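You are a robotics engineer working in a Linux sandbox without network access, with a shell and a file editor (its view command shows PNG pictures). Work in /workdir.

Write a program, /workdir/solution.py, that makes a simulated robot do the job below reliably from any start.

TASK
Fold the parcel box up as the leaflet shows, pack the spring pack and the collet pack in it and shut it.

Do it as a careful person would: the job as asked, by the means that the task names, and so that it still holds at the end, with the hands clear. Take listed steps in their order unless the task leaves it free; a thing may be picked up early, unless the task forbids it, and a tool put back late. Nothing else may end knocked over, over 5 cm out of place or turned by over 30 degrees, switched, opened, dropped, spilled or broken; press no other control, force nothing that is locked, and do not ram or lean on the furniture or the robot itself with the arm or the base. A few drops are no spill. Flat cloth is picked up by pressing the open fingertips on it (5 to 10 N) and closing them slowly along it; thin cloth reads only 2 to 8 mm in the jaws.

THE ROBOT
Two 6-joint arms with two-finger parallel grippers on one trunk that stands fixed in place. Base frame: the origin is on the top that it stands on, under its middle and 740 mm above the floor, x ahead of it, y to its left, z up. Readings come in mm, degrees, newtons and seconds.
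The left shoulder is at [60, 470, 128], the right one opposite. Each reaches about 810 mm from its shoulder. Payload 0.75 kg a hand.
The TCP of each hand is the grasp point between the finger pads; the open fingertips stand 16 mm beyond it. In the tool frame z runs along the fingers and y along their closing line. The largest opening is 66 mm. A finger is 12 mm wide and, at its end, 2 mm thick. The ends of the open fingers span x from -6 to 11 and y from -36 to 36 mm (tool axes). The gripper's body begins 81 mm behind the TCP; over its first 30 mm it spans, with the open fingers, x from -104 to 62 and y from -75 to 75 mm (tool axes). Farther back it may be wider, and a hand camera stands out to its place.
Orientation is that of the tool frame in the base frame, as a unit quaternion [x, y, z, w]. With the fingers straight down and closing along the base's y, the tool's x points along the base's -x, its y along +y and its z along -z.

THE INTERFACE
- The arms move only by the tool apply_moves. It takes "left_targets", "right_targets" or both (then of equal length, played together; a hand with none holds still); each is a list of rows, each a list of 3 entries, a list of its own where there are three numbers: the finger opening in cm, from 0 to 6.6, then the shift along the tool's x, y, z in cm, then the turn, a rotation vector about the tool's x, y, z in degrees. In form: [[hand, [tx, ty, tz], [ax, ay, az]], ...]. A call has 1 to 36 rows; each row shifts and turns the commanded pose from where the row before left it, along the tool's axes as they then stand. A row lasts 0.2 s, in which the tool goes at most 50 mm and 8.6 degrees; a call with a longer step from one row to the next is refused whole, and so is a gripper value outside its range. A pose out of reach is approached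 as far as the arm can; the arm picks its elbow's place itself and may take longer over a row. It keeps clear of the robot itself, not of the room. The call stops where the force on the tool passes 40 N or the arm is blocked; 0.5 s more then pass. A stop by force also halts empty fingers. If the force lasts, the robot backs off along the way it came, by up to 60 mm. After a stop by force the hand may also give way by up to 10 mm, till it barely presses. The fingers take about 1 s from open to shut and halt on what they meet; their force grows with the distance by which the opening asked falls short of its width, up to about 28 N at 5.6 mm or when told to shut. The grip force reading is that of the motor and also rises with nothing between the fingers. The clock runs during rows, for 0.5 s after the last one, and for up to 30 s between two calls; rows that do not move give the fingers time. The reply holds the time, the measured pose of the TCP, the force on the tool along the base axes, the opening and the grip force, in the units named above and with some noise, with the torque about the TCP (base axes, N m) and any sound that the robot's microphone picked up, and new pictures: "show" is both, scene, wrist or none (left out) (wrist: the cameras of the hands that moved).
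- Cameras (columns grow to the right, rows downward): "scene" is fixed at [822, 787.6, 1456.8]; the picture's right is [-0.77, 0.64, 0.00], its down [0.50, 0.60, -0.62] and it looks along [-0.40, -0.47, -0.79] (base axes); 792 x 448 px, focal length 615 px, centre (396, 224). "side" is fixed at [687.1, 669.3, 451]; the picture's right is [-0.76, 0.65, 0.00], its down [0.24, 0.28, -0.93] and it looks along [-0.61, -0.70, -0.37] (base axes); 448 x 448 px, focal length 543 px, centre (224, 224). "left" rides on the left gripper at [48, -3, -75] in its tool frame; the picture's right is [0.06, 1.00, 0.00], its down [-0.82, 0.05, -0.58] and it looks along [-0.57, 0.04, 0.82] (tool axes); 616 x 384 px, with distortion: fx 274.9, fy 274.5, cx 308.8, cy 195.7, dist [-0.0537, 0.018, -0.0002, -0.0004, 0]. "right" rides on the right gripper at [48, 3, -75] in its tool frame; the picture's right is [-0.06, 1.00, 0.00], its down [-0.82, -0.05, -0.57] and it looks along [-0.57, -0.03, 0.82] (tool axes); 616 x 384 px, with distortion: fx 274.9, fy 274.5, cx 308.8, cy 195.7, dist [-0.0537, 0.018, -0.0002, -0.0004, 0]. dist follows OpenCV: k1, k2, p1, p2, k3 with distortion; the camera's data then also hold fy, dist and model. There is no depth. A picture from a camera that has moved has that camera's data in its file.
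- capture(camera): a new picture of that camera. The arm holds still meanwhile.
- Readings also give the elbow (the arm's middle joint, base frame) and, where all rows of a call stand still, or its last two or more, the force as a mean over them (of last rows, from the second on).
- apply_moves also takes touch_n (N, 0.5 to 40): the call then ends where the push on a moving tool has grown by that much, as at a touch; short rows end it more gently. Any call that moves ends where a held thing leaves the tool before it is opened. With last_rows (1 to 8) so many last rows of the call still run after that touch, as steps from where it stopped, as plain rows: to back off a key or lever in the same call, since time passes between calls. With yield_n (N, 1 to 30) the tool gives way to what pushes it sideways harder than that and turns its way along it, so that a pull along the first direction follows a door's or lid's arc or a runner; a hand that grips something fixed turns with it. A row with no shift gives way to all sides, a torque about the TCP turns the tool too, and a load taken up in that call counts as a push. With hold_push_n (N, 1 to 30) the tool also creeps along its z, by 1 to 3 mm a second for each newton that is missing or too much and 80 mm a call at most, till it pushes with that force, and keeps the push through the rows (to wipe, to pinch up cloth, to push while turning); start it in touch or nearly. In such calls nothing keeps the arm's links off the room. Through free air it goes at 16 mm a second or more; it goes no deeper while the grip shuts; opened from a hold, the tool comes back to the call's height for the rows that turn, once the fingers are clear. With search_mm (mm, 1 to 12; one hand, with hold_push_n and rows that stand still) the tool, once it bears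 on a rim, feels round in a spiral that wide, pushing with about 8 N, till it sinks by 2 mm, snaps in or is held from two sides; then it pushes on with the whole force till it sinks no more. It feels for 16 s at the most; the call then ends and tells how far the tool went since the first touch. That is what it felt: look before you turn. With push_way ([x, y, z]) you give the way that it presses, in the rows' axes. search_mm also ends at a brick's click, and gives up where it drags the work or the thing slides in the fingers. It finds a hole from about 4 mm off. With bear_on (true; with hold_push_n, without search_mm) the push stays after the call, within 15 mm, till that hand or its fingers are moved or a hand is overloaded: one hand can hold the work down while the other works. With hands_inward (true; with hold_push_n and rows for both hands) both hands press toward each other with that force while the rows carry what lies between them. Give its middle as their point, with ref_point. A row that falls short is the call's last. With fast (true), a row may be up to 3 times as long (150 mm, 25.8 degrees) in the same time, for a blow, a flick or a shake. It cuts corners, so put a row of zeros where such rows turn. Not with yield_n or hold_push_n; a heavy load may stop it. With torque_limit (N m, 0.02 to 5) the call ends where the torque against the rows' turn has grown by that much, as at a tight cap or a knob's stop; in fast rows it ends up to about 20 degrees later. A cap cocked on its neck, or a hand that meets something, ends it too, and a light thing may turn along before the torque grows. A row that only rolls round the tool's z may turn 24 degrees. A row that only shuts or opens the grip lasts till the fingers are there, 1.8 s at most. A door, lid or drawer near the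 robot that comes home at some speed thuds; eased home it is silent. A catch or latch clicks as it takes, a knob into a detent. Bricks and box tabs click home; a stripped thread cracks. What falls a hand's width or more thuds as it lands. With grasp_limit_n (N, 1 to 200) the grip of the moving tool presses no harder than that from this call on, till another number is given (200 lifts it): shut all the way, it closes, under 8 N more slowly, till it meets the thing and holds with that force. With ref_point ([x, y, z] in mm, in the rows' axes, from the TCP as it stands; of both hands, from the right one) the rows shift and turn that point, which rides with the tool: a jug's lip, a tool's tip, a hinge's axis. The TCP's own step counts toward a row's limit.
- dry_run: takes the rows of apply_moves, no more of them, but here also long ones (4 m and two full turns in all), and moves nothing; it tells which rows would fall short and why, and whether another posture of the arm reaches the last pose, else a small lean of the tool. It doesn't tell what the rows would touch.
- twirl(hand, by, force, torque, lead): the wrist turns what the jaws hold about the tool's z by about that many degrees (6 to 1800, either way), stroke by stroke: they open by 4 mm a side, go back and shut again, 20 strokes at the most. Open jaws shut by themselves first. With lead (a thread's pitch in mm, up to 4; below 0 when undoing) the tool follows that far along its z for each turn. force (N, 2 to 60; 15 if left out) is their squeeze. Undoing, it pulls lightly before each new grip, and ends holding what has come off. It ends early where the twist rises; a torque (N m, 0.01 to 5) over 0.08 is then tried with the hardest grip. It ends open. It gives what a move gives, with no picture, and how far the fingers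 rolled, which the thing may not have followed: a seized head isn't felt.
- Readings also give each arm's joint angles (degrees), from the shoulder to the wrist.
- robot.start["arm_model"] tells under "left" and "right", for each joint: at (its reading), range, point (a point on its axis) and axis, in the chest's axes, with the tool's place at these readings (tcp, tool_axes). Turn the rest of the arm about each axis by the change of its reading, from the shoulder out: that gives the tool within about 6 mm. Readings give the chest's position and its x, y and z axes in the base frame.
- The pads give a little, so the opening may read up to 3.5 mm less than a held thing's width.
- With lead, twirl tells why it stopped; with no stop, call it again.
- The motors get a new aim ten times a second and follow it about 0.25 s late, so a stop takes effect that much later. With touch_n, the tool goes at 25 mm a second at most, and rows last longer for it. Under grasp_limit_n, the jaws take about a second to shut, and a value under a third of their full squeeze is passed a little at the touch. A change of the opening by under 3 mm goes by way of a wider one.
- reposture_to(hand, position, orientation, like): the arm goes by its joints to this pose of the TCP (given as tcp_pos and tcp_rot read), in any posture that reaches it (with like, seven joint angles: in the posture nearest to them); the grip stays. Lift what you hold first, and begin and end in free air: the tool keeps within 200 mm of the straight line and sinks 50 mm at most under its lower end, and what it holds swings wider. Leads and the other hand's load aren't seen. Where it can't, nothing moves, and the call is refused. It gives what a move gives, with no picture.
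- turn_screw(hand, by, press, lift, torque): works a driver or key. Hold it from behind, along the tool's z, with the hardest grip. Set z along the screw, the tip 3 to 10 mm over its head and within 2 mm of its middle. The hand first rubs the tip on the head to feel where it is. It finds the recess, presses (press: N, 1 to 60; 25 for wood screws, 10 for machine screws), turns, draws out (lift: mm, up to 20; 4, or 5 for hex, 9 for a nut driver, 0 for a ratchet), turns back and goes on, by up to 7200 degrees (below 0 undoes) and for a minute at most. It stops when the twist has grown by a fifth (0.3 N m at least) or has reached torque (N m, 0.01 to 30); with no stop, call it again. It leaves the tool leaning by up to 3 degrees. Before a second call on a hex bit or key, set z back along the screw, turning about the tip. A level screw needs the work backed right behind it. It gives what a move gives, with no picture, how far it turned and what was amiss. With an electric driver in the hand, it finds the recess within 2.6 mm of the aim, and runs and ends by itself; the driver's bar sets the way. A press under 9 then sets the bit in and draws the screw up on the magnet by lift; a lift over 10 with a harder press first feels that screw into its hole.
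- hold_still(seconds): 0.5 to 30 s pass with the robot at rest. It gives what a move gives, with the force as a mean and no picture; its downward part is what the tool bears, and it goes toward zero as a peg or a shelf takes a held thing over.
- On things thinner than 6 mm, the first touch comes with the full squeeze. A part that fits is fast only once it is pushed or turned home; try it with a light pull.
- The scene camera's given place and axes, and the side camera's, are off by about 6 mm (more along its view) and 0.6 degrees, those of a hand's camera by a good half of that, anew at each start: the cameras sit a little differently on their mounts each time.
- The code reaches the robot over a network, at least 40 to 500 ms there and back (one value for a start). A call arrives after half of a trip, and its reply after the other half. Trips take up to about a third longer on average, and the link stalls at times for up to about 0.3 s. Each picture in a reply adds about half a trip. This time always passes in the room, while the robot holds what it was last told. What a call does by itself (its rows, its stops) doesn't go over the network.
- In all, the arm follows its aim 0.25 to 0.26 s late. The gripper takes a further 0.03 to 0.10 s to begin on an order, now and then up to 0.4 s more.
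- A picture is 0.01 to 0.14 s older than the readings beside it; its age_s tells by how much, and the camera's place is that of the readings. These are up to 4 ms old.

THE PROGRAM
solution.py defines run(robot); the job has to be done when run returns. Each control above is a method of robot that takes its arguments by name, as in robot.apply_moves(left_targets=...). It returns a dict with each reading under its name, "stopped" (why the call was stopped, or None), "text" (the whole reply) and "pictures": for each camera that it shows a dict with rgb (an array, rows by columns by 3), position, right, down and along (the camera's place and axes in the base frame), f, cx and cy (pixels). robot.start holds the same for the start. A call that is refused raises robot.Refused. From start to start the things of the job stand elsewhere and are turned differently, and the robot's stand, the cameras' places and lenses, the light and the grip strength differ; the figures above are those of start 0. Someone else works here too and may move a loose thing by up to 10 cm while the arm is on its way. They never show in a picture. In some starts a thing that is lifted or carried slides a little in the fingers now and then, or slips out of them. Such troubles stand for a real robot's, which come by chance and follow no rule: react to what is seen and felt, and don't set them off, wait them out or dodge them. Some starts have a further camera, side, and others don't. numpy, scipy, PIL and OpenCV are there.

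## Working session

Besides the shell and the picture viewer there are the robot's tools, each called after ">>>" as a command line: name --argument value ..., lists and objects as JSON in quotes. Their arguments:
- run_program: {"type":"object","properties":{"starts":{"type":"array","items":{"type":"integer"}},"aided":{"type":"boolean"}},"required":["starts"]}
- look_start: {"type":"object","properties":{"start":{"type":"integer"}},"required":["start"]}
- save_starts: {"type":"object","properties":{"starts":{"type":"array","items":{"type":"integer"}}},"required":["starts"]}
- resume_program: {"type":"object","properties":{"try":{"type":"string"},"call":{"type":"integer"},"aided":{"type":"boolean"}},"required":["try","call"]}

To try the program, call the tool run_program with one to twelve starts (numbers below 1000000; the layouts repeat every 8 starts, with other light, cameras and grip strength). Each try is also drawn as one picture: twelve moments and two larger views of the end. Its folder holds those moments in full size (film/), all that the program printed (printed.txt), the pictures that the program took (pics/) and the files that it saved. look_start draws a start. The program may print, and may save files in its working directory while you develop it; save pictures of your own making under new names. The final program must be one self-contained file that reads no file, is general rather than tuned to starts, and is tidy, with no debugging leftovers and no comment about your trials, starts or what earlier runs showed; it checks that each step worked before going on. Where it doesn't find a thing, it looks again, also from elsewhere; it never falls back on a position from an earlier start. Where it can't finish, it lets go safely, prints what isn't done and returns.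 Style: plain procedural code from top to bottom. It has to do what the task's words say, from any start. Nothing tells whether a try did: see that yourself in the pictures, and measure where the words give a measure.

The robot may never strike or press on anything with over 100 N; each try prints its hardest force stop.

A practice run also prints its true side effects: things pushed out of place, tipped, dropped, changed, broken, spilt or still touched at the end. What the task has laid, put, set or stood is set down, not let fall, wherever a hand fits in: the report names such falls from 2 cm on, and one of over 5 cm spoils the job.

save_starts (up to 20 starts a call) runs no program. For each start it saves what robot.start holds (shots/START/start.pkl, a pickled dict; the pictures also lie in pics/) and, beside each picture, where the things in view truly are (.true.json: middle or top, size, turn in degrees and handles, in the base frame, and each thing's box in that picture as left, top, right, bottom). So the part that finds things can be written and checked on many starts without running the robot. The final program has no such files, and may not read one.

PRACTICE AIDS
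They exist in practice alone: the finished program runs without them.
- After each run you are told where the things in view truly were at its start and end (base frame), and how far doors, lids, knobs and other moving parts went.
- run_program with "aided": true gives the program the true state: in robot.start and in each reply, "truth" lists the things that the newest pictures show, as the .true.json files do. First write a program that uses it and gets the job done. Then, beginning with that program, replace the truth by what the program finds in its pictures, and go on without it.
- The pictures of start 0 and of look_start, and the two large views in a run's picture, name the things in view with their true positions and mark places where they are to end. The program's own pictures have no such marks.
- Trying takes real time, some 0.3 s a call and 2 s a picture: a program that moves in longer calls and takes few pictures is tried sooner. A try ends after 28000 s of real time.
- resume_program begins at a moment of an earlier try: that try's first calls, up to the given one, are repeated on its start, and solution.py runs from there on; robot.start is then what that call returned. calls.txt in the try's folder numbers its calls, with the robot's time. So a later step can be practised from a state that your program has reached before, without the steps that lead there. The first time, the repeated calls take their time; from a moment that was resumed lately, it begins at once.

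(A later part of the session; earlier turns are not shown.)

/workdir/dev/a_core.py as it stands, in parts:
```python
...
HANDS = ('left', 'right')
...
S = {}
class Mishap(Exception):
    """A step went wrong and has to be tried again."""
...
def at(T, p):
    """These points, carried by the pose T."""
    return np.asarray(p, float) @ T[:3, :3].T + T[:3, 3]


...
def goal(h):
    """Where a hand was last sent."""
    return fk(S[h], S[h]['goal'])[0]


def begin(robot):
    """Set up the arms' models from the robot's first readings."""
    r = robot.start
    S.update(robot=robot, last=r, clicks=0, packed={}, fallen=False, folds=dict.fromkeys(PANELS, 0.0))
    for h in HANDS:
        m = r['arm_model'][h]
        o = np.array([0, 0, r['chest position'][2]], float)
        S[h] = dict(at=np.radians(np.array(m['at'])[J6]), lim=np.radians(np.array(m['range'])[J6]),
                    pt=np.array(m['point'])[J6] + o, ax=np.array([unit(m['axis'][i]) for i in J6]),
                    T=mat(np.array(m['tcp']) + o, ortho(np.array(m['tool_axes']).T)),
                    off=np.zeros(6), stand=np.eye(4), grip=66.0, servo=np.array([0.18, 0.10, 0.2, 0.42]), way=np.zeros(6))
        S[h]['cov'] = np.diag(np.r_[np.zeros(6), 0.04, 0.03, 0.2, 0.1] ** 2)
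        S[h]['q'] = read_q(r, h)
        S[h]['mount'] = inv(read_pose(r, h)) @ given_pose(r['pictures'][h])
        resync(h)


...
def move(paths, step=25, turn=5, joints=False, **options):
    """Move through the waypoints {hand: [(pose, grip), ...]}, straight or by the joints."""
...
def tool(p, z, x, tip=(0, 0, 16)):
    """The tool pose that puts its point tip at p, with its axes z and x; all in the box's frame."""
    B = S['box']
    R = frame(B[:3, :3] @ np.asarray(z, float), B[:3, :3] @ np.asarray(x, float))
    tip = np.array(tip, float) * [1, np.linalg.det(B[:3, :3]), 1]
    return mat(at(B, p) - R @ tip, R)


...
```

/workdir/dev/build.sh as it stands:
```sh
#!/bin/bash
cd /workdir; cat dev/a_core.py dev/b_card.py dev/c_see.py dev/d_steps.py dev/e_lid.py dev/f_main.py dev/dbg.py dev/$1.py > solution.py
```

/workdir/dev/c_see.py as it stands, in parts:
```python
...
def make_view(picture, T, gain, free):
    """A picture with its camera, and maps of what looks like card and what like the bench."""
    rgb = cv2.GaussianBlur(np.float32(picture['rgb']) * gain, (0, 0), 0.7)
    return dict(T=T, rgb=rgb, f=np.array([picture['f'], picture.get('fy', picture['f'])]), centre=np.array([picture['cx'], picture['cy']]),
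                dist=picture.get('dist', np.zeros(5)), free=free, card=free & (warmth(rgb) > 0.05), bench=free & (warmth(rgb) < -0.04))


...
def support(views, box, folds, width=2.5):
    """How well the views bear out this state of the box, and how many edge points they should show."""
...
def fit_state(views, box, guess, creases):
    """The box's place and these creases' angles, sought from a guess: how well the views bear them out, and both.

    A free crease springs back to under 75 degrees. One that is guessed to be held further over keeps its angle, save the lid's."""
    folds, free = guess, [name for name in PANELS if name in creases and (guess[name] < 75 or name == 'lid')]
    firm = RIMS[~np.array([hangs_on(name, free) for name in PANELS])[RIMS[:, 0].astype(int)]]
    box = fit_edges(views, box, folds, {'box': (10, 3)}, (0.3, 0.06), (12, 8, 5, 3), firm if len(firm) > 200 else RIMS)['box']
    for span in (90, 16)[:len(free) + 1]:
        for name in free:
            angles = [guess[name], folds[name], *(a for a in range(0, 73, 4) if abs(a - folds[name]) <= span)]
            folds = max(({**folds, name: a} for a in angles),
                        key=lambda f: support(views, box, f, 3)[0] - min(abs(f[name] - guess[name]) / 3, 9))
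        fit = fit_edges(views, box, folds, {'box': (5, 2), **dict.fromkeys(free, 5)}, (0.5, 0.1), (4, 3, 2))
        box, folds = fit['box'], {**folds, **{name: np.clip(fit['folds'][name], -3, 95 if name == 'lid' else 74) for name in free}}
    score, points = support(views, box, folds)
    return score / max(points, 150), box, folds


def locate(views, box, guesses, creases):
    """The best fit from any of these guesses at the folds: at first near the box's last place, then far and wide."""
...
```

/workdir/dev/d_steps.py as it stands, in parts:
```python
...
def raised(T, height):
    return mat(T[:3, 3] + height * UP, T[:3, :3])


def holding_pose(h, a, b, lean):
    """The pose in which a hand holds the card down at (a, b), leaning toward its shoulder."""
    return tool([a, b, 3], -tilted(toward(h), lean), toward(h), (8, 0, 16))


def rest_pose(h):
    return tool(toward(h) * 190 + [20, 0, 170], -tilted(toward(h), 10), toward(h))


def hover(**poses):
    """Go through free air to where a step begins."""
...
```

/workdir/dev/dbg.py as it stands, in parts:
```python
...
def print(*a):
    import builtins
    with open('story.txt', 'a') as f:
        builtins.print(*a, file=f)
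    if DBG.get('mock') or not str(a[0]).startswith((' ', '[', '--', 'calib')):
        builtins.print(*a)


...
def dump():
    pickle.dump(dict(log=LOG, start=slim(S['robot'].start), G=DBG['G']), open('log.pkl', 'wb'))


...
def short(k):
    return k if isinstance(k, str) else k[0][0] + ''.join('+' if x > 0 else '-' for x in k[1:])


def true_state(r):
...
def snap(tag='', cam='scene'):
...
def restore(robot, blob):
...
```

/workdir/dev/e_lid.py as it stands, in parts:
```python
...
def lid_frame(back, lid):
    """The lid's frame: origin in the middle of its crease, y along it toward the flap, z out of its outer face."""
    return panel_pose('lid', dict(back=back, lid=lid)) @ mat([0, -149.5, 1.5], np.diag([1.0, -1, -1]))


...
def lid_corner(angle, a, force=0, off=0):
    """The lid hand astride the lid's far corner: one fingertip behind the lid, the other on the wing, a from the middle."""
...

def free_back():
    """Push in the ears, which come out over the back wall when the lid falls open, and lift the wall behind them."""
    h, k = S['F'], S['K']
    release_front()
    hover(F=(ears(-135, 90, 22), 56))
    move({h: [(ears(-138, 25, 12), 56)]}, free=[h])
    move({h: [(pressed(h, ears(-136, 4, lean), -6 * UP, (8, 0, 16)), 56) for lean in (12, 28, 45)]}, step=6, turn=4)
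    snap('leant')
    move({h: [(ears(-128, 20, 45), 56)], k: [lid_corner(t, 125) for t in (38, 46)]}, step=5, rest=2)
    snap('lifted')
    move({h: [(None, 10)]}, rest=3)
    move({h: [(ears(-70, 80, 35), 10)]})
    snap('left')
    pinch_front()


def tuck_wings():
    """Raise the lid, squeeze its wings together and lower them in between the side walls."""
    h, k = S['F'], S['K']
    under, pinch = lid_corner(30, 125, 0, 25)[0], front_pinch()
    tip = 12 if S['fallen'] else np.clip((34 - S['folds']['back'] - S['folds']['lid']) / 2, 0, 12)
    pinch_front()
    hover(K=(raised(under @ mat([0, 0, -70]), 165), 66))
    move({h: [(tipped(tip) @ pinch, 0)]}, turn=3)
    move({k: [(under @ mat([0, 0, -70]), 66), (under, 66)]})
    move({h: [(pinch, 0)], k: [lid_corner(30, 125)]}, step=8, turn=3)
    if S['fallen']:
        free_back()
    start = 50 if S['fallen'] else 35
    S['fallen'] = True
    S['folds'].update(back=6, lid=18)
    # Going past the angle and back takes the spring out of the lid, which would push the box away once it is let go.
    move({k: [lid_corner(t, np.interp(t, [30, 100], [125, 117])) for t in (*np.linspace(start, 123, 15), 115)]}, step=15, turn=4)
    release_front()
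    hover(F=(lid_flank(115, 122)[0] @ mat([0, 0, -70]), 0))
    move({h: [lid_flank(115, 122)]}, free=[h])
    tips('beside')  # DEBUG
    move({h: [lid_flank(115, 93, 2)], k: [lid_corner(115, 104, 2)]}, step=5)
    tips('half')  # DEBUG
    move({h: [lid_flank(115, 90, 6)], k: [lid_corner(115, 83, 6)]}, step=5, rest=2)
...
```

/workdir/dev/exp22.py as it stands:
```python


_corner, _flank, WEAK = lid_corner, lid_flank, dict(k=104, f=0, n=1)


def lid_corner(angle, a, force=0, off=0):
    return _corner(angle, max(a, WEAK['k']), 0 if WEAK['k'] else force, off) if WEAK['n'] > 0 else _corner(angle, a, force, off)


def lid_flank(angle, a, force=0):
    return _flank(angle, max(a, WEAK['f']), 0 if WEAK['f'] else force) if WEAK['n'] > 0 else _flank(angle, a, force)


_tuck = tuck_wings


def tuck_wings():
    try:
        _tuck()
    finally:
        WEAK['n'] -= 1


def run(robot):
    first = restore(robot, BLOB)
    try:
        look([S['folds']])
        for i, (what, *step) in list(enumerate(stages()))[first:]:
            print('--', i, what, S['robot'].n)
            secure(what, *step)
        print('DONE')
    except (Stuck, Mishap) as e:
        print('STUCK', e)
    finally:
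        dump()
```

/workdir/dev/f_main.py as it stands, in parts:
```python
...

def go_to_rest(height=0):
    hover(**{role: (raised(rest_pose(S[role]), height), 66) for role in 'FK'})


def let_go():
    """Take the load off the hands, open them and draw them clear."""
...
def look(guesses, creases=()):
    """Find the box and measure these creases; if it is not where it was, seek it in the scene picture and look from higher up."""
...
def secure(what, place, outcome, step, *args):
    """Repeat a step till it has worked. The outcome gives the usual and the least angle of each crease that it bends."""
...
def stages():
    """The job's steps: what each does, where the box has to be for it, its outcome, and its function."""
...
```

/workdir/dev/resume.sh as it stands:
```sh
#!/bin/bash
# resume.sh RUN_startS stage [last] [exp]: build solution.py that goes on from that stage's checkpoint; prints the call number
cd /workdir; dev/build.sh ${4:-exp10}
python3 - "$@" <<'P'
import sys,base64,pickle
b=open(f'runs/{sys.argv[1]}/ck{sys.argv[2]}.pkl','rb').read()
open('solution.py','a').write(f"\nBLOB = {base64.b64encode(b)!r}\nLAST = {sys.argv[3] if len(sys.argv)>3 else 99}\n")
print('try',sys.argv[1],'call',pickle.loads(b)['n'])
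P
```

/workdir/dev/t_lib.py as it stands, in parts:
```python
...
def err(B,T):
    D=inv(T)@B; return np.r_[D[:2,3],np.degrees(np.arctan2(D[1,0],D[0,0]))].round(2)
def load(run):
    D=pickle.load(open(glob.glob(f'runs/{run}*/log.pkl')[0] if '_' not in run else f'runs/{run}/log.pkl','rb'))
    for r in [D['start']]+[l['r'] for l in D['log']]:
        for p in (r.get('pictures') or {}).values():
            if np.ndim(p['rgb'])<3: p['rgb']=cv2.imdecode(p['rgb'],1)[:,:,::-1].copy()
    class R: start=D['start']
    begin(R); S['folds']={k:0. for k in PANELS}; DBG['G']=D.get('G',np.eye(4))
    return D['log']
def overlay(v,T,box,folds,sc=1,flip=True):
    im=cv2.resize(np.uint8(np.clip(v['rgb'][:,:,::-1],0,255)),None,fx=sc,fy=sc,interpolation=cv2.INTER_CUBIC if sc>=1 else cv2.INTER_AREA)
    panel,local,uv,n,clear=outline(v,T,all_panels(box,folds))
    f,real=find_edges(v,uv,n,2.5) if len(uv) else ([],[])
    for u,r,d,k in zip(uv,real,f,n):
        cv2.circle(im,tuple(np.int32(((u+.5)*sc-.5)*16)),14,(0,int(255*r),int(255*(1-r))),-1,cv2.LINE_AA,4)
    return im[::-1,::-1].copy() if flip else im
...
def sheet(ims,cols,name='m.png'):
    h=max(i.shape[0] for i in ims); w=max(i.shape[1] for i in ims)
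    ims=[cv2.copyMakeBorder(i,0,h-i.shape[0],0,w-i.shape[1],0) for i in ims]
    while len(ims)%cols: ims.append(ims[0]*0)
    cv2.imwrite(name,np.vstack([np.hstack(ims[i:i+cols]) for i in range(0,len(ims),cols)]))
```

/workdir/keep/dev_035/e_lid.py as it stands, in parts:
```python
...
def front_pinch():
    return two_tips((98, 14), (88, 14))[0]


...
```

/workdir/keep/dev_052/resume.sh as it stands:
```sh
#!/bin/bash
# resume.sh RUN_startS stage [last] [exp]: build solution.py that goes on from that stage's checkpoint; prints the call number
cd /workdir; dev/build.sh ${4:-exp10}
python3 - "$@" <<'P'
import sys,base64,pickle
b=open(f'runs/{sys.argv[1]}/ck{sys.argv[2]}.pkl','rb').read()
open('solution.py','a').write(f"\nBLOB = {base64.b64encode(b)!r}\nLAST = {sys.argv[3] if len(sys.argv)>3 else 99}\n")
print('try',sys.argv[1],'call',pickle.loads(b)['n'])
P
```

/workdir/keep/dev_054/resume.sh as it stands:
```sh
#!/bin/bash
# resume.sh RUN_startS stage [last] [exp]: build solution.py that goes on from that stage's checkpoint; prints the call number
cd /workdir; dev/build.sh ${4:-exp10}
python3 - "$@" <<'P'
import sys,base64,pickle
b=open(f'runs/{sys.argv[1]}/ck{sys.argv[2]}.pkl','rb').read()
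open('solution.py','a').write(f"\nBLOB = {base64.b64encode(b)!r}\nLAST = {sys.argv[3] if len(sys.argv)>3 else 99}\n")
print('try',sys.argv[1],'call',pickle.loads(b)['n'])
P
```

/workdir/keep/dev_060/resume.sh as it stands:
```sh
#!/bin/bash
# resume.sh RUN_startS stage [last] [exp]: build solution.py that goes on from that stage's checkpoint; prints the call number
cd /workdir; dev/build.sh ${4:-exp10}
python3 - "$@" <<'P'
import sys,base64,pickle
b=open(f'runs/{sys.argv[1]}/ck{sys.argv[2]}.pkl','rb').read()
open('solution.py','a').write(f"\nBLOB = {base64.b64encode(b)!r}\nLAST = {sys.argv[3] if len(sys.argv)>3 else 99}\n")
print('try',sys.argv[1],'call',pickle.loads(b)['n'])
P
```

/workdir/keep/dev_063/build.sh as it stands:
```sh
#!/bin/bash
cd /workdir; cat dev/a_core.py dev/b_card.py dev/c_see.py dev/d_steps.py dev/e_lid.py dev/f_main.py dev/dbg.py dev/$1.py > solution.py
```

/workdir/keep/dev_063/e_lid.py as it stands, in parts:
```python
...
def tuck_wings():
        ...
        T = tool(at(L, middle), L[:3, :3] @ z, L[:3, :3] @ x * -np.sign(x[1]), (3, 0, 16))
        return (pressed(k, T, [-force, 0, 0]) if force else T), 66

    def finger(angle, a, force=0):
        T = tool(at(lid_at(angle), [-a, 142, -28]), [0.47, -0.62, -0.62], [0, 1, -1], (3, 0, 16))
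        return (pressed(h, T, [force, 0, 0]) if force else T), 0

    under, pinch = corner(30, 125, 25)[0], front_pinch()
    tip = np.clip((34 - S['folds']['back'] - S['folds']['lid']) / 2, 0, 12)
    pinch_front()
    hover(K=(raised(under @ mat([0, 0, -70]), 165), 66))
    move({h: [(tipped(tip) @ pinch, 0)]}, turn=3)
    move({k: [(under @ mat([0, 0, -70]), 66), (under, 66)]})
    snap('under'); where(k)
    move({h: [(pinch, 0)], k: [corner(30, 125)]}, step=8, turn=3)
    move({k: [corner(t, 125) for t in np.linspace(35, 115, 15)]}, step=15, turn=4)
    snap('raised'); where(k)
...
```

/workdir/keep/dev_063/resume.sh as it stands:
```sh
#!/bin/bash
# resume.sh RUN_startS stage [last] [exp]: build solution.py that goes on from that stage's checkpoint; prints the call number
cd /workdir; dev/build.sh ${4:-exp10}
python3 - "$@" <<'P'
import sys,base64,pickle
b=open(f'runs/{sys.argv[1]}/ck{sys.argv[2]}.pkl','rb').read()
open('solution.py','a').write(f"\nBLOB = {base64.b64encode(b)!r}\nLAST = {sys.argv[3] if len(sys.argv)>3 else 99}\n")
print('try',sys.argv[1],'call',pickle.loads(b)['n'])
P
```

```bash
cd /workdir; cat runs/$(ls runs | tail -1)/story.txt
```

```text
[2] t=879 look q0.51 [229.1  62.4] err[0.3 0.5 0. ] moved[ 0.1 -1.9 -0.1] | back=25 e++=90 e+-=82 e-+=90 e--=82 flap=61 front=90 inner=96 top=83 w+=54 w-=54
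-- 16 tucking the wings in 355
  beside   [ 1.  -2.5  0.1] t0 back=90 lid=23 w+=54 w-=54 [-123  124    6] [117 149  30] [ 59 149  -2]
  half     [ 5.2 -1.   3.8] t0 back=90 lid=22 w+=60 w-=79 [-101  123   16] [104 145  25] [ 45 147  -3]
  squeezed [ 5.1 -0.7  4. ] t0 back=90 lid=22 w+=62 w-=91 [-92 123  18] [103 145  25] [ 43 147  -2]
  lowered  [12.2 29.3  7.7] t0 back=90 lid=42 w+=62 w-=84 [-97 106  35] [101 120  25] [ 41 134   1]
[24] t=934 look q0.49 [191.2 103.5] err[-0.   0.3 -0.5] moved[-38.7  40.   -5.1] back:43/42 lid:18/19 w+:54/54 w-:54/54 | back=42 e+-=85 e--=85 lid=19 w+=54 w-=54
[31] t=956 look q0.26 [213.7  66. ] err[-0.1 -0.3 -0.1] moved[-12.1   0.2  -6.1] | back=51 lid=24
[34] t=959 look q0.56 [205.1  64.5] err[-0.8  0.1  0.3] moved[-20.1  -1.8 -10.7] base:0 front:90/90 top:84/84 inner:95/95 back:52/51 lid:21/22 flap:60/56 s+:89/89 w+:55/54 e++:89 e+-:82/86 s-:89/89 w-:55/54 e-+:89 e--:82/86 |
[41] t=979 look q0.00 [236.7  35. ] err[ -0.2 -96.8   0. ] moved[ 9.1 65.8  1.1] | back=25 flap=93 lid=20
[44] t=984 look q0.53 [236.6 138.6] err[-0.6  0.7 -0. ] moved[11.2 71.9  2.7] base:0 front:90/90 top:84/85 inner:95/94 back:26/26 lid:16/16 flap:65/62 s+:89 w+:54/54 e++:89/90 e+-:82/82 s-:89 w-:54/54 e-+:89/90 e--:82/82 | e+-=82 e--=82 flap=62 lid=16
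[51] t=1005 look q0.50 [226.9  67.1] err[0.1 1.6 0. ] moved[ 0.9 -0.4  0. ] |
  [63] leant [-0.7  0.3 -0.2]  back=15 e+-=92 e--=92 flap=49 lid=21
  [65] lifted [-1.5  0.9 -0.3]  back=28 e+-=108 e--=101
  [68] left [-1.5  1.1 -0.2]  e+-=85 e--=87
  beside   [-1.2 -0.2 -0.2] t0 back=81 lid=34 w+=54 w-=54 [-120  127    7] [118 153  30] [ 61 152  -2]
  half     [2.7 1.5 3.5] t0 back=80 lid=34 w+=62 w-=84 [-98 128  16] [104 149  26] [ 44 151  -2]
  squeezed [-6.1  5.1  5.5] t0 back=80 lid=34 w+=96 w-=100 [-87 128  16] [ 86 147  25] [ 26 149  -2]
  lowered  [-6.4  3.2  7.5] t4 back=80 lid=65 w+=98 w-=102 [-79 137  33] [ 92 146  35] [ 33 155   8]
[86] t=1090 look q0.45 [231.5  70.9] err[-0.3  1.1  0.1] moved[4.9 2.7 5.3] back:90/85 lid:61/66 w+:87/87 w-:87/87 | back=85 w+=87 w-=87
-- 17 shutting the lid 439
  [91] flap [-0.5  1.8 -0.1]  back=89 flap=119 lid=72
      l at[-31.9  64.7 106.7] off[ 2.8  3.4 -1.4] F[ 2.7 -1.7  3.6] g26.9
      r at[-29.9 -97.8  45.9] off[ 3.5 -2.8 -0.2] F[-0.8 -8.3 -1.8] g49.6
  [93] lid82 [-0.4  2.2 -0.1]  flap=123 lid=80
      l at[-32.8  69.   73.7] off[0.8 0.  0.2] F[-0.4  2.   6.4] g27.0
  [96] home [-0.3  3.  -0.1]  flap=89 lid=91
      l at[-32.8  89.6  42.5] off[ 1.6 -2.1  2.6] F[ 1.7 -2.   6.7] g51.2
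[99] t=1120 look q0.61 [230.4  74.7] err[-0.4  0.9 -0.2] moved[-0.3  3.  -0.1] lid:91/91 flap:89/89 |
DONE
```

```bash
cd /workdir; python3 - <<'P'
s=open('dev/e_lid.py').read()
s=s.replace("tip = 12 if S['fallen'] else np.clip(","tip = np.clip(")
s=s.replace('''    if S['fallen']:
        free_back()
    start = 50 if S['fallen'] else 35
    S['fallen'] = True
    S['folds'].update(back=6, lid=18)
''','''    start = 35
    if S['folds']['back'] < 18:
        free_back()
        start = 50
    S['folds'].update(back=12, lid=28)  # about how the lid lies from now on, should it spring back
''')
open('dev/e_lid.py','w').write(s)
s=open('dev/a_core.py').read()
s=s.replace(" fallen=False,","")
open('dev/a_core.py','w').write(s)
s=open('dev/f_main.py').read()
s=s.replace('''def go_to_rest(height=0):
    hover(**{role: (raised(rest_pose(S[role]), height), 66) for role in 'FK'})
''','''def go_to_rest(height=0):
    """Take the hands to where their cameras overlook the box; the lid hand keeps above a lid that may stand half open."""
    over_lid = 110 if 35 < S['folds']['back'] + S['folds']['lid'] < 100 else height
    hover(F=(raised(rest_pose(S['F']), height), 66), K=(raised(rest_pose(S['K']), over_lid), 66))
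''')
open('dev/f_main.py','w').write(s)
P
dev/build.sh exp10; cat > dev/t_fall.py <<'E'
import sys; sys.path.insert(0,'dev')
from t_lib import *
ck=pickle.load(open('runs/064_start69/ck16.pkl','rb'))['S']
for run,ids in (('071_start69',(25,58,68,75,98,120)),('073_start69',(24,44,51))):
    L=load(run)
    for n in ids:
        l=L[n-1]; r=l['r']
        views=[make_view(r['pictures'][h],l[h]['cam'],*ck[h]['traits']) for h in HANDS]
        S['box']=l['box']; B,f,_=true_state(r)
        g={**ck['folds'],'back':12,'lid':28}
        q,box,fit=locate(views,l['box'],[{**ck['folds'],'back':90,'lid':59,('wing',1):87,('wing',-1):87},g],['back','lid',('wing',1),('wing',-1)])
        print(run,n,round(q,2),err(box,B),*[f"{short(k)}:{fit[k]:.0f}/{f.get(k,-99):.0f}" for k in ('back','lid',('wing',1),('wing',-1))])
E
python3 dev/t_fall.py
```

```text
071_start69 25 0.39 [-0.3  0.2 -0.2] back:37/43 lid:22/12 w+:53/54 w-:55/54
071_start69 58 0.52 [-0.2  0.6  0.2] back:41/41 lid:13/13 w+:55/54 w-:56/54
071_start69 68 0.49 [-0.3  0.5  0.1] back:12/10 lid:31/34 w+:53/54 w-:53/54
071_start69 75 0.48 [-0.   0.1 -0.3] back:12/11 lid:33/34 w+:53/54 w-:54/54
071_start69 98 0.46 [-0.5  0.4 -0.4] back:28/0 lid:28/12 w+:54/54 w-:69/54
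071_start69 120 0.44 [ 0.1  0.4 -0.1] back:28/0 lid:28/10 w+:56/54 w-:71/54
073_start69 24 0.5 [ 0.   0.3 -0.5] back:43/42 lid:18/19 w+:54/54 w-:54/54
073_start69 44 0.53 [-0.6  0.8 -0.1] back:26/26 lid:16/16 w+:54/54 w-:54/54
073_start69 51 0.5 [ 0.1  1.  -0. ] back:27/26 lid:15/16 w+:53/54 w-:54/54
```

```bash
cd /workdir; sed -n '/^def support/,/^def shifted/p' dev/c_see.py; cat > dev/t_fall2.py <<'E'
import sys; sys.path.insert(0,'dev')
from t_lib import *
ck=pickle.load(open('runs/064_start69/ck16.pkl','rb'))['S']
L=load('071_start69'); l=L[97]; r=l['r']
views=[make_view(r['pictures'][h],l[h]['cam'],*ck[h]['traits']) for h in HANDS]
S['box']=l['box']; B,f,_=true_state(r)
for back in range(0,33,4):
    print(back,*[f"{support(views,B,{**ck['folds'],'back':back,'lid':lid},3)[0]:4.0f}" for lid in range(0,41,4)])
sheet([overlay(v,v['T'],B,{**ck['folds'],'back':b,'lid':d}) for b,d in ((0,12),(28,28)) for v in views],2)
E
python3 dev/t_fall2.py
```

```text
def support(views, box, folds, width=2.5):
    """How well the views bear out this state of the box, and how many edge points they should show."""
    poses, scores = all_panels(box, folds), []
    for view in views:
        _, _, uv, normal, _ = outline(view, view['T'], poses)
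        if len(uv):
            scores += list(find_edges(view, uv, normal, width)[1] - 0.25 - 0.5 * pixel(view['bench'], uv - (width + 1) * normal))
    return sum(scores), len(scores)


def shifted(box, a, b, turn):
0  195  202  223  285  215  187  172  157  151  166  162
4  209  241  277  194  177  162  151  148  168  164  159
8  264  224  181  164  155  149  159  168  165  161  158
12  189  173  156  148  145  162  165  163  160  157  154
16  151  146  140  138  157  156  157  156  153  153  152
20  138  133  146  152  152  152  150  150  147  157  163
24  126  145  146  148  147  146  149  146  170  157   79
28  141  146  146  144  146  148  147  176  131   82   48
32  144  145  144  147  151  152  174  113   51   60   58
```

View /workdir/m.png

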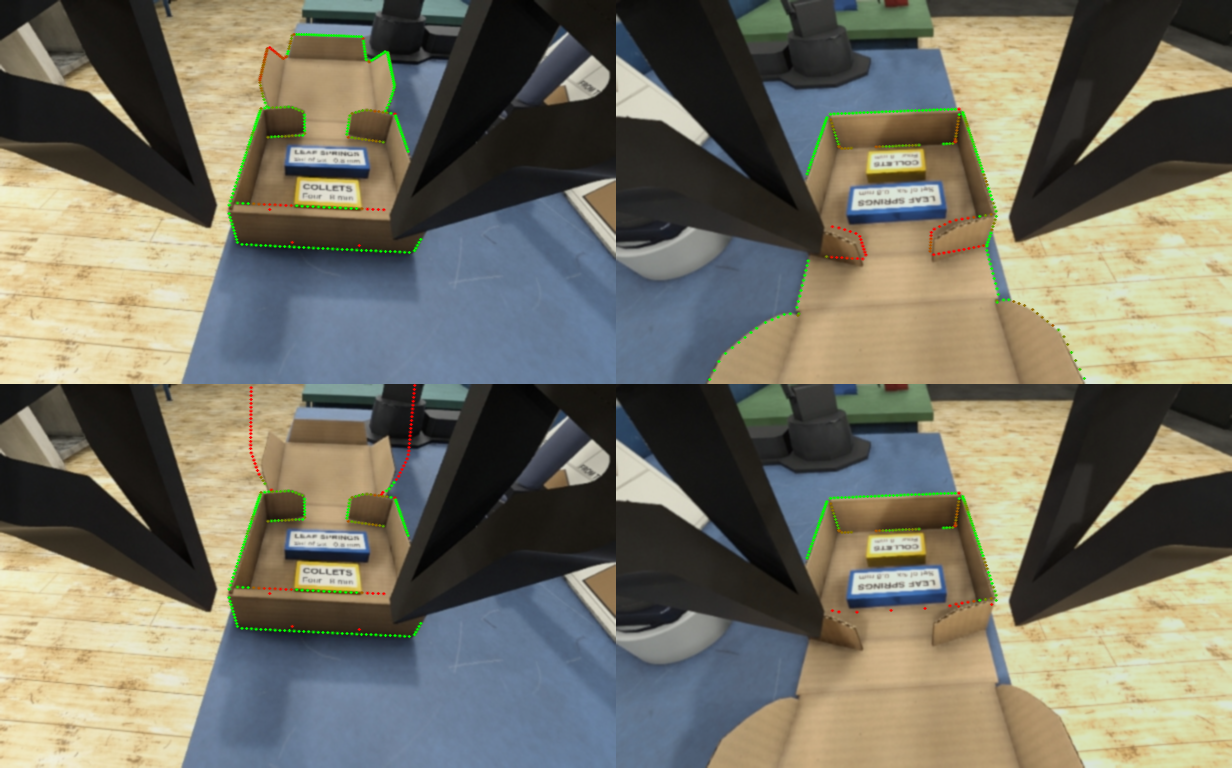

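```bash
cd /workdir; python3 - <<'P'
s=open('dev/c_see.py').read()
old='''            folds = max(({**folds, name: a} for a in angles),
                        key=lambda f: support(views, box, f, 3)[0] - min(abs(f[name] - guess[name]) / 3, 9))
'''
new='''            states = [{**folds, name: a} for a in angles]
            if name == 'lid' and 'back' in free and span == 90:
                states += [{**folds, 'back': b, 'lid': a} for b in range(0, 49, 8) for a in range(0, 41, 4)]
            folds = max(states, key=lambda f: support(views, box, f, 3)[0] - min(abs(f[name] - guess[name]) / 3, 9))
'''
assert old in s
open('dev/c_see.py','w').write(s.replace(old,new))
P
dev/build.sh exp10; time python3 dev/t_fall.py; ls cache; time python3 dev/t_look.py 2>&1 | tail -12
```

```text
071_start69 25 0.52 [-0.3  0.3 -0.1] back:44/43 lid:13/12 w+:55/54 w-:57/54
071_start69 58 0.56 [-0.2  0.6  0.2] back:41/41 lid:13/13 w+:55/54 w-:55/54
071_start69 68 0.49 [-0.3  0.5  0.1] back:12/10 lid:31/34 w+:53/54 w-:53/54
071_start69 75 0.48 [-0.   0.1 -0.3] back:12/11 lid:33/34 w+:53/54 w-:54/54
071_start69 98 0.49 [-0.4  0.5 -0.3] back:1/0 lid:10/12 w+:53/54 w-:54/54
071_start69 120 0.5 [ 0.1  0.4 -0.1] back:1/0 lid:9/10 w+:54/54 w-:55/54
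073_start69 24 0.5 [ 0.3  0.2 -0.3] back:43/42 lid:19/19 w+:54/54 w-:54/54
073_start69 44 0.53 [-0.6  0.8 -0. ] back:27/26 lid:15/16 w+:53/54 w-:54/54
073_start69 51 0.5 [ 0.1  1.  -0. ] back:27/26 lid:15/16 w+:53/54 w-:54/54
038_start24.pkl
038_start27.pkl
038_start29.pkl
038_start31.pkl
041_start24.pkl
041_start29.pkl
041_start31.pkl
049_start24.pkl
049_start29.pkl
049_start31.pkl
050_start31.pkl
052_start31.pkl
053_start32.pkl
053_start33.pkl
053_start35.pkl
053_start37.pkl
038_start24 183 [-0.5  1.4  0.3] q0.50 mv [-1.  0. -0.] front:23-4 top:6+54
038_start24 204 [-0.8  1.2  0.1] q0.50 mv [ 0. -7.  0.] front:13-7 top:7+66
038_start27 186 [ 0.4 -0.7  0.2] q0.48 mv [-1.  3. -0.] front:19-1 top:50+13
038_start29 184 [-2.4  0.8  0.3] q0.38 mv [ -2. -45.  -0.] front:51+23 top:68-13 inner:9+44
038_start29 195 [ 0.2  3.8 -0. ] q0.52 mv [ 2. -0. -0.]
038_start31 163 [-1.4  0.7  0.3] q0.58 mv [-0. -1. -0.] front:22-5 top:8+52
038_start31 184 [-1.5  1.9 -0. ] q0.59 mv [-0. -8. -0.] front:11-5 top:8+62
049_start31 166 [-0.6  2.7  0.2] q0.53 mv [ 4. -2.  0.] front:1+1 top:62+5
False 183 mean [-0.23, 0.3, 0.02] sd [0.5, 0.49, 0.14] q [0.48, 0.56, 0.68]
True 57 mean [-0.2, 0.1, -0.08] sd [0.28, 0.35, 0.12] q [0.46, 0.54, 0.68]
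time 0.8552094066291668
real	0m23.804s
user	0m23.735s
sys	0m0.105s

real	2m1.106s
user	3m37.026s
sys	0m1.419s
```

```bash
cd /workdir
dev/resume.sh 064_start69 16 99 exp22
```

```text
try 064_start69 call 353
```

>>> resume_program --try "063_start69" --call 333 --aided true

```text
start 69: the program ran to its end; ended at 1041 s after 66 calls; force stops 0; side effects: none; picture: runs/074_start69/film.png
truly, at the start (base frame, mm): parcel box middle [212.0, 14.0, 2.0], turned -169.0 degrees; spring pack middle [4.0, 331.0, 9.0], turned 149.0 degrees; parcel box inside top [212.0, 12.0, 3.0], turned -169.0 degrees; collet pack middle [189.0, 345.0, 9.0], turned -164.0 degrees; parcel box lid flap middle [280.0, -334.0, 2.0], turned to 0.0 degrees (shut 90.0, open 0.0); parcel box left front ear middle [304.0, 157.0, 2.0], turned to -0.0 degrees (shut 90.0, open 0.0); parcel box left lid wing middle [364.0, -206.0, 2.0], turned to 0.0 degrees (shut 90.0, open 0.0); parcel box inner wall middle [177.0, 193.0, 2.0], turned to -0.0 degrees (shut 90.0, open 0.0); parcel box lid middle [258.0, -223.0, 2.0], turned to 0.0 degrees (shut 90.0, open 0.0); parcel box wall top middle [182.0, 164.0, 2.0], turned to -0.0 degrees (shut 90.0, open 0.0); parcel box front wall middle [188.0, 135.0, 2.0], turned to -0.0 degrees (shut 90.0, open 0.0); parcel box right lid wing middle [153.0, -247.0, 2.0], turned to 0.0 degrees (shut 90.0, open 0.0); parcel box left side middle [328.0, 36.0, 2.0], turned to 0.0 degrees (shut 90.0, open 0.0); parcel box left back ear middle [351.0, -84.0, 2.0], turned to 0.0 degrees (shut 90.0, open 0.0); parcel box right front ear middle [72.0, 111.0, 2.0], turned to -0.0 degrees (shut 90.0, open 0.0); parcel box back wall middle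 [235.0, -107.0, 2.0], turned to -0.0 degrees (shut 90.0, open 0.0)
truly, at the end (base frame, mm): parcel box middle [233.0, 73.0, 2.0], turned -176.0 degrees; spring pack middle [238.0, 38.0, 12.0], turned -176.0 degrees; parcel box inside top [233.0, 71.0, 3.0], turned -176.0 degrees; collet pack middle [233.0, 106.0, 12.0], turned -177.0 degrees; parcel box wall top middle [226.0, 166.0, 55.0], turned to 85.0 degrees (shut 90.0, open 0.0); parcel box front wall middle [226.0, 169.0, 28.0], turned to 89.5 degrees (shut 90.0, open 0.0); parcel box inner wall middle [227.0, 162.0, 29.0], turned to 94.2 degrees (shut 90.0, open 0.0); parcel box back wall middle [240.0, -23.0, 28.0], turned to 90.4 degrees (shut 90.0, open 0.0); parcel box lid flap middle [227.0, 159.0, 28.0], turned to 89.2 degrees (shut 90.0, open 0.0); parcel box left back ear middle [302.0, -16.0, 28.0], turned to 90.0 degrees (shut 90.0, open 0.0); parcel box right back ear middle [177.0, -25.0, 28.0], turned to 90.0 degrees (shut 90.0, open 0.0); parcel box lid middle [233.0, 68.0, 52.0], turned to 91.1 degrees (shut 90.0, open 0.0); parcel box left lid wing middle [321.0, 78.0, 31.0], turned to 88.0 degrees (shut 90.0, open 0.0); parcel box left side middle [325.0, 79.0, 28.0], turned to 89.4 degrees (shut 90.0, open 0.0); parcel box right lid wing middle [146.0, 65.0, 31.0], turned to 88.0 degrees (shut 90.0, open 0.0); parcel box right side middle [141.0, 66.0, 28.0], turned to 89.4 degrees (shut 90.0, open 0.0)
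truly, parts that move: parcel box lid flap turns from 90 (shut) to 0 (open) degrees: 0 at the start, 0 to 123.7 on the way, 89.2 at the end; parcel box left front ear turns from 90 (shut) to 0 (open) degrees: -0 at the start, -0 to 90 on the way, 89.6 at the end; parcel box left lid wing turns from 90 (shut) to 0 (open) degrees: 0 at the start, 0 to 100.8 on the way, 88 at the end; parcel box inner wall turns from 90 (shut) to 0 (open) degrees: -0 at the start, -0 to 97.1 on the way, 94.2 at the end; parcel box lid turns from 90 (shut) to 0 (open) degrees: 0 at the start, -1.1 to 91.1 on the way, 91.1 at the end; parcel box wall top turns from 90 (shut) to 0 (open) degrees: -0 at the start, -0 to 85 on the way, 85 at the end; parcel box front wall turns from 90 (shut) to 0 (open) degrees: -0 at the start, -0 to 89.7 on the way, 89.5 at the end; parcel box right lid wing turns from 90 (shut) to 0 (open) degrees: 0 at the start, 0 to 101.9 on the way, 88 at the end
DONE
```

```bash
cd /workdir; cat runs/$(ls runs | tail -1)/story.txt | cut -c1-200
```

```text
[2] t=879 look q0.51 [229.1  62.5] err[0.2 0.6 0. ] moved[ 0.1 -1.9 -0.1] | back=25 e++=90 e+-=82 e-+=90 e--=82 flap=61 front=90 inner=96 top=83 w+=54 w-=54
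-- 16 tucking the wings in 355
  beside   [ 0.4 -1.8  0.2] t0 back=90 lid=23 w+=54 w-=54 [-122  124    7] [117 149  29] [ 59 149  -3]
  half     [ 5.1 -0.7  4. ] t0 back=90 lid=22 w+=60 w-=80 [-100  124   17] [104 143  25] [ 44 146  -2]
  squeezed [ 5.  -0.2  4.2] t0 back=90 lid=21 w+=62 w-=91 [-91 125  18] [104 143  25] [ 44 146  -3]
  lowered  [12.1 31.6  9. ] t0 back=90 lid=42 w+=62 w-=84 [-97 107  35] [101 115  24] [ 41 130   1]
[24] t=933 look q0.52 [203.7  95.6] err[-0.5  0.7 -0. ] moved[-25.6  31.9  -1.6] back:37 lid:18/18 w+:54/54 w-:54/54 | e+-=84 lid=18 w+=54 w-=54
[31] t=956 look q0.51 [224.2  63.8] err[-0.4 -0.1 -0.1] moved[-1.3 -2.2 -0.4] |
  beside   [ 0.3 -2.1  0.2] t0 back=84 lid=31 w+=54 w-=54 [-122  126    8] [116 153  29] [ 58 152  -2]
  half     [2.3 0.4 3.1] t0 back=84 lid=30 w+=63 w-=82 [-98 126  15] [103 149  26] [ 44 151  -2]
  squeezed [-5.5  4.5  5.5] t0 back=83 lid=31 w+=99 w-=99 [-87 127  16] [ 85 146  25] [ 24 149  -2]
  lowered  [-6.1  4.9  6.6] t3 back=83 lid=64 w+=101 w-=102 [-80 133  27] [ 90 144  31] [ 31 152   3]
[53] t=1011 look q0.58 [227.9  68.4] err[-0.3  0.8 -0.2] moved[4.  3.9 5.1] back:90/86 lid:61/66 w+:87/87 w-:87/87 | back=86 w+=87 w-=87
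-- 17 shutting the lid 406
  [58] flap [ 0.3  1.3 -0.2]  back=90 flap=122 lid=71
      l at[-32.2  64.  106.6] off[ 2.6  2.8 -1.5] F[ 2.4 -0.4  3.3] g26.3
      r at[-31.  -97.6  46.3] off[ 2.1 -2.4  0.2] F[-0.1 -9.3  0.2] g49.7
  [60] lid82 [ 0.3  1.9 -0.5]  lid=80
      l at[-33.1  68.9  72.5] off[ 0.6 -0.  -1. ] F[0.9 2.4 5.4] g26.7
  [63] home [ 0.1  1.7 -0.2]  flap=89 lid=91
      l at[-34.   88.5  42.5] off[ 0.5 -3.2  2.7] F[ 1.6 -3.2  7.8] g51.3
[66] t=1041 look q0.61 [227.5  70.8] err[-0.3  0.8 -0.3] moved[ 0.1  1.7 -0.2] lid:91/91 flap:89/89 |
DONE
```

```bash
cd /workdir; cat > dev/exp23.py <<'E'


_tuck, ONCE = tuck_wings, [1]


def tuck_wings():
    _flank = lid_flank
    if ONCE:
        ONCE.pop()

        def drop(*a):
            k = S['K']
            move({k: [lid_corner(140, 117), lid_corner(135, 105), lid_corner(110, 185)]})
            snap('dropped')
            hover(K=(raised(holding_pose(k, 0, -150, 0), 200), 30))
            move({k: [(raised(holding_pose(k, 0, -150, 0), 2), 30)]}, step=10, rest=2)
            snap('flat')
            move({k: [(raised(holding_pose(k, 0, -150, 0), 200), 30)]})
            raise Mishap('own fault')
        globals()['lid_flank'] = drop
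    try:
        _tuck()
    finally:
        globals()['lid_flank'] = _flank


def run(robot):
    first = restore(robot, BLOB)
    try:
        look([S['folds']])
        for i, (what, *step) in list(enumerate(stages()))[first:]:
            print('--', i, what, S['robot'].n)
            secure(what, *step)
        print('DONE')
    except (Stuck, Mishap) as e:
        print('STUCK', e)
    finally:
        dump()
E
dev/resume.sh 064_start69 16 99 exp23
```

```text
try 064_start69 call 353
```

>>> resume_program --try "063_start69" --call 333 --aided true

```text
start 69: the program ran to its end; ended at 1244 s after 133 calls; force stops 1, the hardest at 51 N; side effects: none; picture: runs/075_start69/film.png
truly, at the start (base frame, mm): parcel box middle [212.0, 14.0, 2.0], turned -169.0 degrees; spring pack middle [4.0, 331.0, 9.0], turned 149.0 degrees; parcel box inside top [212.0, 12.0, 3.0], turned -169.0 degrees; collet pack middle [189.0, 345.0, 9.0], turned -164.0 degrees; parcel box lid flap middle [280.0, -334.0, 2.0], turned to 0.0 degrees (shut 90.0, open 0.0); parcel box left front ear middle [304.0, 157.0, 2.0], turned to -0.0 degrees (shut 90.0, open 0.0); parcel box left lid wing middle [364.0, -206.0, 2.0], turned to 0.0 degrees (shut 90.0, open 0.0); parcel box inner wall middle [177.0, 193.0, 2.0], turned to -0.0 degrees (shut 90.0, open 0.0); parcel box lid middle [258.0, -223.0, 2.0], turned to 0.0 degrees (shut 90.0, open 0.0); parcel box wall top middle [182.0, 164.0, 2.0], turned to -0.0 degrees (shut 90.0, open 0.0); parcel box front wall middle [188.0, 135.0, 2.0], turned to -0.0 degrees (shut 90.0, open 0.0); parcel box right lid wing middle [153.0, -247.0, 2.0], turned to 0.0 degrees (shut 90.0, open 0.0); parcel box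 left side middle [328.0, 36.0, 2.0], turned to 0.0 degrees (shut 90.0, open 0.0); parcel box left back ear middle [351.0, -84.0, 2.0], turned to 0.0 degrees (shut 90.0, open 0.0); parcel box right front ear middle [72.0, 111.0, 2.0], turned to -0.0 degrees (shut 90.0, open 0.0); parcel box back wall middle [235.0, -107.0, 2.0], turned to -0.0 degrees (shut 90.0, open 0.0)
truly, at the end (base frame, mm): parcel box middle [231.0, 70.0, 2.0], turned 179.0 degrees; spring pack middle [230.0, 36.0, 12.0], turned 179.0 degrees; parcel box inside top [231.0, 68.0, 3.0], turned 179.0 degrees; collet pack middle [232.0, 102.0, 12.0], turned 178.0 degrees; parcel box lid flap middle [228.0, -130.0, 199.0], turned to 66.2 degrees (shut 90.0, open 0.0); parcel box wall top middle [232.0, 163.0, 55.0], turned to 88.4 degrees (shut 90.0, open 0.0); parcel box front wall middle [232.0, 166.0, 28.0], turned to 89.8 degrees (shut 90.0, open 0.0); parcel box inner wall middle [232.0, 159.0, 29.0], turned to 90.8 degrees (shut 90.0, open 0.0); parcel box left front ear middle [295.0, 162.0, 29.0], turned to 89.6 degrees (shut 90.0, open 0.0); parcel box lid middle [228.0, -112.0, 98.0], turned to 56.4 degrees (shut 90.0, open 0.0); parcel box left lid wing middle [327.0, -99.0, 108.0], turned to 56.5 degrees (shut 90.0, open 0.0); parcel box right lid wing middle [129.0, -97.0, 107.0], turned to 53.9 degrees (shut 90.0, open 0.0); parcel box left side middle [323.0, 68.0, 28.0], turned to 89.0 degrees (shut 90.0, open 0.0); parcel box right side middle [140.0, 71.0, 28.0], turned to 90.7 degrees (shut 90.0, open 0.0); parcel box left back ear middle [293.0, -32.0, 29.0], turned to 74.7 degrees (shut 90.0, open 0.0); parcel box right back ear middle [167.0, -27.0, 28.0], turned to 82.6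 degrees (shut 90.0, open 0.0)
truly, parts that move: parcel box lid flap turns from 90 (shut) to 0 (open) degrees: 0 at the start, 0 to 111.8 on the way, 66.2 at the end; parcel box left front ear turns from 90 (shut) to 0 (open) degrees: -0 at the start, -0 to 89.9 on the way, 89.6 at the end; parcel box left lid wing turns from 90 (shut) to 0 (open) degrees: 0 at the start, 0 to 104.9 on the way, 56.5 at the end; parcel box inner wall turns from 90 (shut) to 0 (open) degrees: -0 at the start, -0 to 97.3 on the way, 90.8 at the end; parcel box lid turns from 90 (shut) to 0 (open) degrees: 0 at the start, -1.2 to 106.8 on the way, 56.4 at the end; parcel box wall top turns from 90 (shut) to 0 (open) degrees: -0 at the start, -0 to 88.5 on the way, 88.4 at the end; parcel box front wall turns from 90 (shut) to 0 (open) degrees: -0 at the start, -0 to 89.9 on the way, 89.8 at the end; parcel box right lid wing turns from 90 (shut) to 0 (open) degrees: 0 at the start, 0 to 72.1 on the way, 53.9 at the end
ASTRAY right (np.float64(10.43827424321686), np.float64(1.8417770232064004))
Trouble with tucking the wings in: stopped in row 14 (right hand): the force on the tool passed its limit at 51 N (the readings are from after the stop); the commanded pose is now the measured one.
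STUCK tucking the wings in keeps going wrong
```

```bash
cd /workdir; cat runs/$(ls runs | tail -1)/story.txt | cut -c1-200
```

```text
[2] t=879 look q0.51 [229.1  62.4] err[0.3 0.5 0. ] moved[ 0.1 -1.9 -0.1] | back=25 e++=90 e+-=82 e-+=90 e--=82 flap=61 front=90 inner=96 top=83 w+=54 w-=54
-- 16 tucking the wings in 355
  [13] dropped [ 1.4 -1.  21.6]  back=74 e+-=88 flap=49 lid=20 s+=89 s-=89
ASTRAY right (np.float64(10.43827424321686), np.float64(1.8417770232064004))
 STOP stopped in row 14 (right hand): the force on the tool passed its limit at 51 N (the readings are from after the stop); the commanded pose is now the measured one []
Trouble with tucking the wings in: stopped in row 14 (right hand): the force on the tool passed its limit at 51 N (the readings are from after the stop); the commanded pose is now the measured one.
    in tuck_wings:1739 tuck_wings:1351 drop:1733 move:293 play:252
[25] t=937 look q0.43 [158.4  43.6] err[-0.1  0.1  0. ] moved[-70.3 -20.4 -14.2] back:14/11 lid:53/56 w+:58/57 w-:54/54 | back=11 e+-=73 e--=73 flap=62 lid=56
[32] t=967 look q0.48 [225.5  65.5] err[-0.5 -0.1 -0. ] moved[ 0.  -0.4 -0.8] |
  [44] leant [ 0.2 -1.   0.2]  back=2 e+-=91 e--=97 flap=66 lid=49 s-=92
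  [46] lifted [ 0.2 -0.8  0.1]  back=7 e+-=106 e--=108
  [49] left [ 0.2 -0.8  0.1]  e+-=73 e--=84
  beside   [ 0.7 -0.2  0.2] t0 back=7 lid=56 w+=57 w-=54 [-123   92  167] [118  89 200] [ 60 113 180]
  half     [ 0.7 -0.2  0.2] t0 back=7 lid=56 w+=57 w-=54 [-90  93 168] [101  87 201] [ 43 112 181]
  squeezed [ 0.7 -0.2  0.2] t0 back=7 lid=56 w+=57 w-=54 [-82  92 169] [ 71  85 204] [ 14 111 183]
  lowered  [ 0.6 -0.   0.2] t0 back=12 lid=56 w+=57 w-=54 [-83  27 192] [ 68   2 217] [ 11  35 213]
[67] t=1051 look q0.44 [225.9  66.1] err[-0.2  0.8 -0.1] moved[ 0.6 -0.1  0.3] back:28 lid:37/56 w+:60/57 w-:57/54 |
  beside   [-0.   0.   0.1] t0 back=12 lid=56 w+=56 w-=54 [-123  103  156] [118 101 190] [ 61 124 168]
  half     [-0.   0.   0.1] t0 back=12 lid=56 w+=56 w-=54 [-90 103 157] [101  99 191] [ 43 123 169]
  squeezed [-0.   0.   0.1] t0 back=12 lid=56 w+=56 w-=54 [-81 102 158] [ 71  98 195] [ 14 122 171]
  lowered  [-0.1 -0.1  0.1] t0 back=12 lid=56 w+=56 w-=54 [-83  28 191] [ 68   2 218] [ 11  36 213]
[89] t=1118 look q0.45 [226.4  66.6] err[ 0.5  0.5 -0.1] moved[-0.1 -0.   0.1] back:28 lid:38/56 w+:60/56 w-:57/54 |
  beside   [-0.7 -0.7 -0.1] t0 back=12 lid=56 w+=56 w-=54 [-120  103  157] [118 101 189] [ 61 124 167]
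  half     [-0.7 -0.7 -0.1] t0 back=12 lid=56 w+=56 w-=54 [-89 103 157] [102  98 191] [ 45 121 169]
  squeezed [-0.7 -0.7 -0.1] t0 back=12 lid=56 w+=56 w-=54 [-79 103 159] [ 72  97 195] [ 15 122 172]
  lowered  [-0.7 -0.8 -0.1] t0 back=12 lid=56 w+=56 w-=54 [-83  29 191] [ 68   2 218] [ 11  35 213]
[111] t=1177 look q0.43 [225.9  67. ] err[0.4 1.2 0.1] moved[-0.9 -0.8 -0.2] back:30 lid:35/56 w+:60/56 w-:58/54 |
  beside   [-0.2 -0.2 -0. ] t0 back=12 lid=56 w+=56 w-=54 [-122  104  154] [118 102 188] [ 60 125 165]
  half     [-0.2 -0.2 -0. ] t0 back=12 lid=56 w+=56 w-=54 [-90 103 156] [101  99 190] [ 44 122 168]
  squeezed [-0.2 -0.2 -0. ] t0 back=12 lid=56 w+=56 w-=54 [-80 104 158] [ 71  99 193] [ 14 122 170]
  lowered  [-0.2 -0.2  0. ] t0 back=12 lid=56 w+=56 w-=54 [-83  29 191] [ 68   2 216] [ 11  35 212]
[133] t=1244 look q0.44 [226.1  67.4] err[0.6 0.6 0.2] moved[-0.4 -0.2 -0.1] back:33 lid:33/56 w+:60/56 w-:59/54 |
STUCK tucking the wings in keeps going wrong
```

```bash
cd /workdir; python3 - <<'P'
s=open('dev/e_lid.py').read()
s=s.replace('''def free_back():
    """Push in the ears, which come out over the back wall when the lid falls open, and lift the wall behind them."""''','''def free_back(angle):
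    """Push in the ears, which come out over the back wall when the lid falls open, and lift the lid to this angle."""''')
s=s.replace("k: [lid_corner(t, 125) for t in (38, 46)]}, step=5, rest=2)","k: [lid_corner(t, 125) for t in np.linspace(35, angle, 4)]}, step=8, rest=2)")
s=s.replace('''    start = 35
    if S['folds']['back'] < 18:
        free_back()
        start = 50
''','''    if S['folds']['back'] < 18:
        start = max(46, S['folds']['back'] + S['folds']['lid'] + 20)
        free_back(start)
''').replace("    under, pinch = lid_corner(30, 125, 0, 25)[0], front_pinch()\n","    under, pinch, start = lid_corner(30, 125, 0, 25)[0], front_pinch(), 35\n")
open('dev/e_lid.py','w').write(s)
s=open('dev/exp22.py').read()
s=s.replace('''        _tuck()
''','''        _tuck()
        if WEAK['n'] > 0:
            look([S['folds']], ['back', 'lid'])
            k, f = S['K'], S['folds']

            def push(t, up=0):
                L = lid_frame(f['back'] * (1 - t), f['lid'] * (1 - t) + 6 * t)
                return raised(tool(at(L, [0, 90, -4 - up]), [0, -0.35 * (1 - t), -1], [0, -1, 0]), 0), 30
            hover(K=(raised(push(0, 25)[0], 170), 30))
            move({k: [push(0, 25), *[push(t) for t in np.linspace(0, 1, 10)]]}, step=15, rest=2)
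            snap('flat')
            move({k: [(raised(goal(k), 170), 30)]})
            S['folds'].update(back=12, lid=28)
''')
open('dev/exp23.py','w').write(s)
P
dev/resume.sh 064_start69 16 99 exp23
```

```text
try 064_start69 call 353
```

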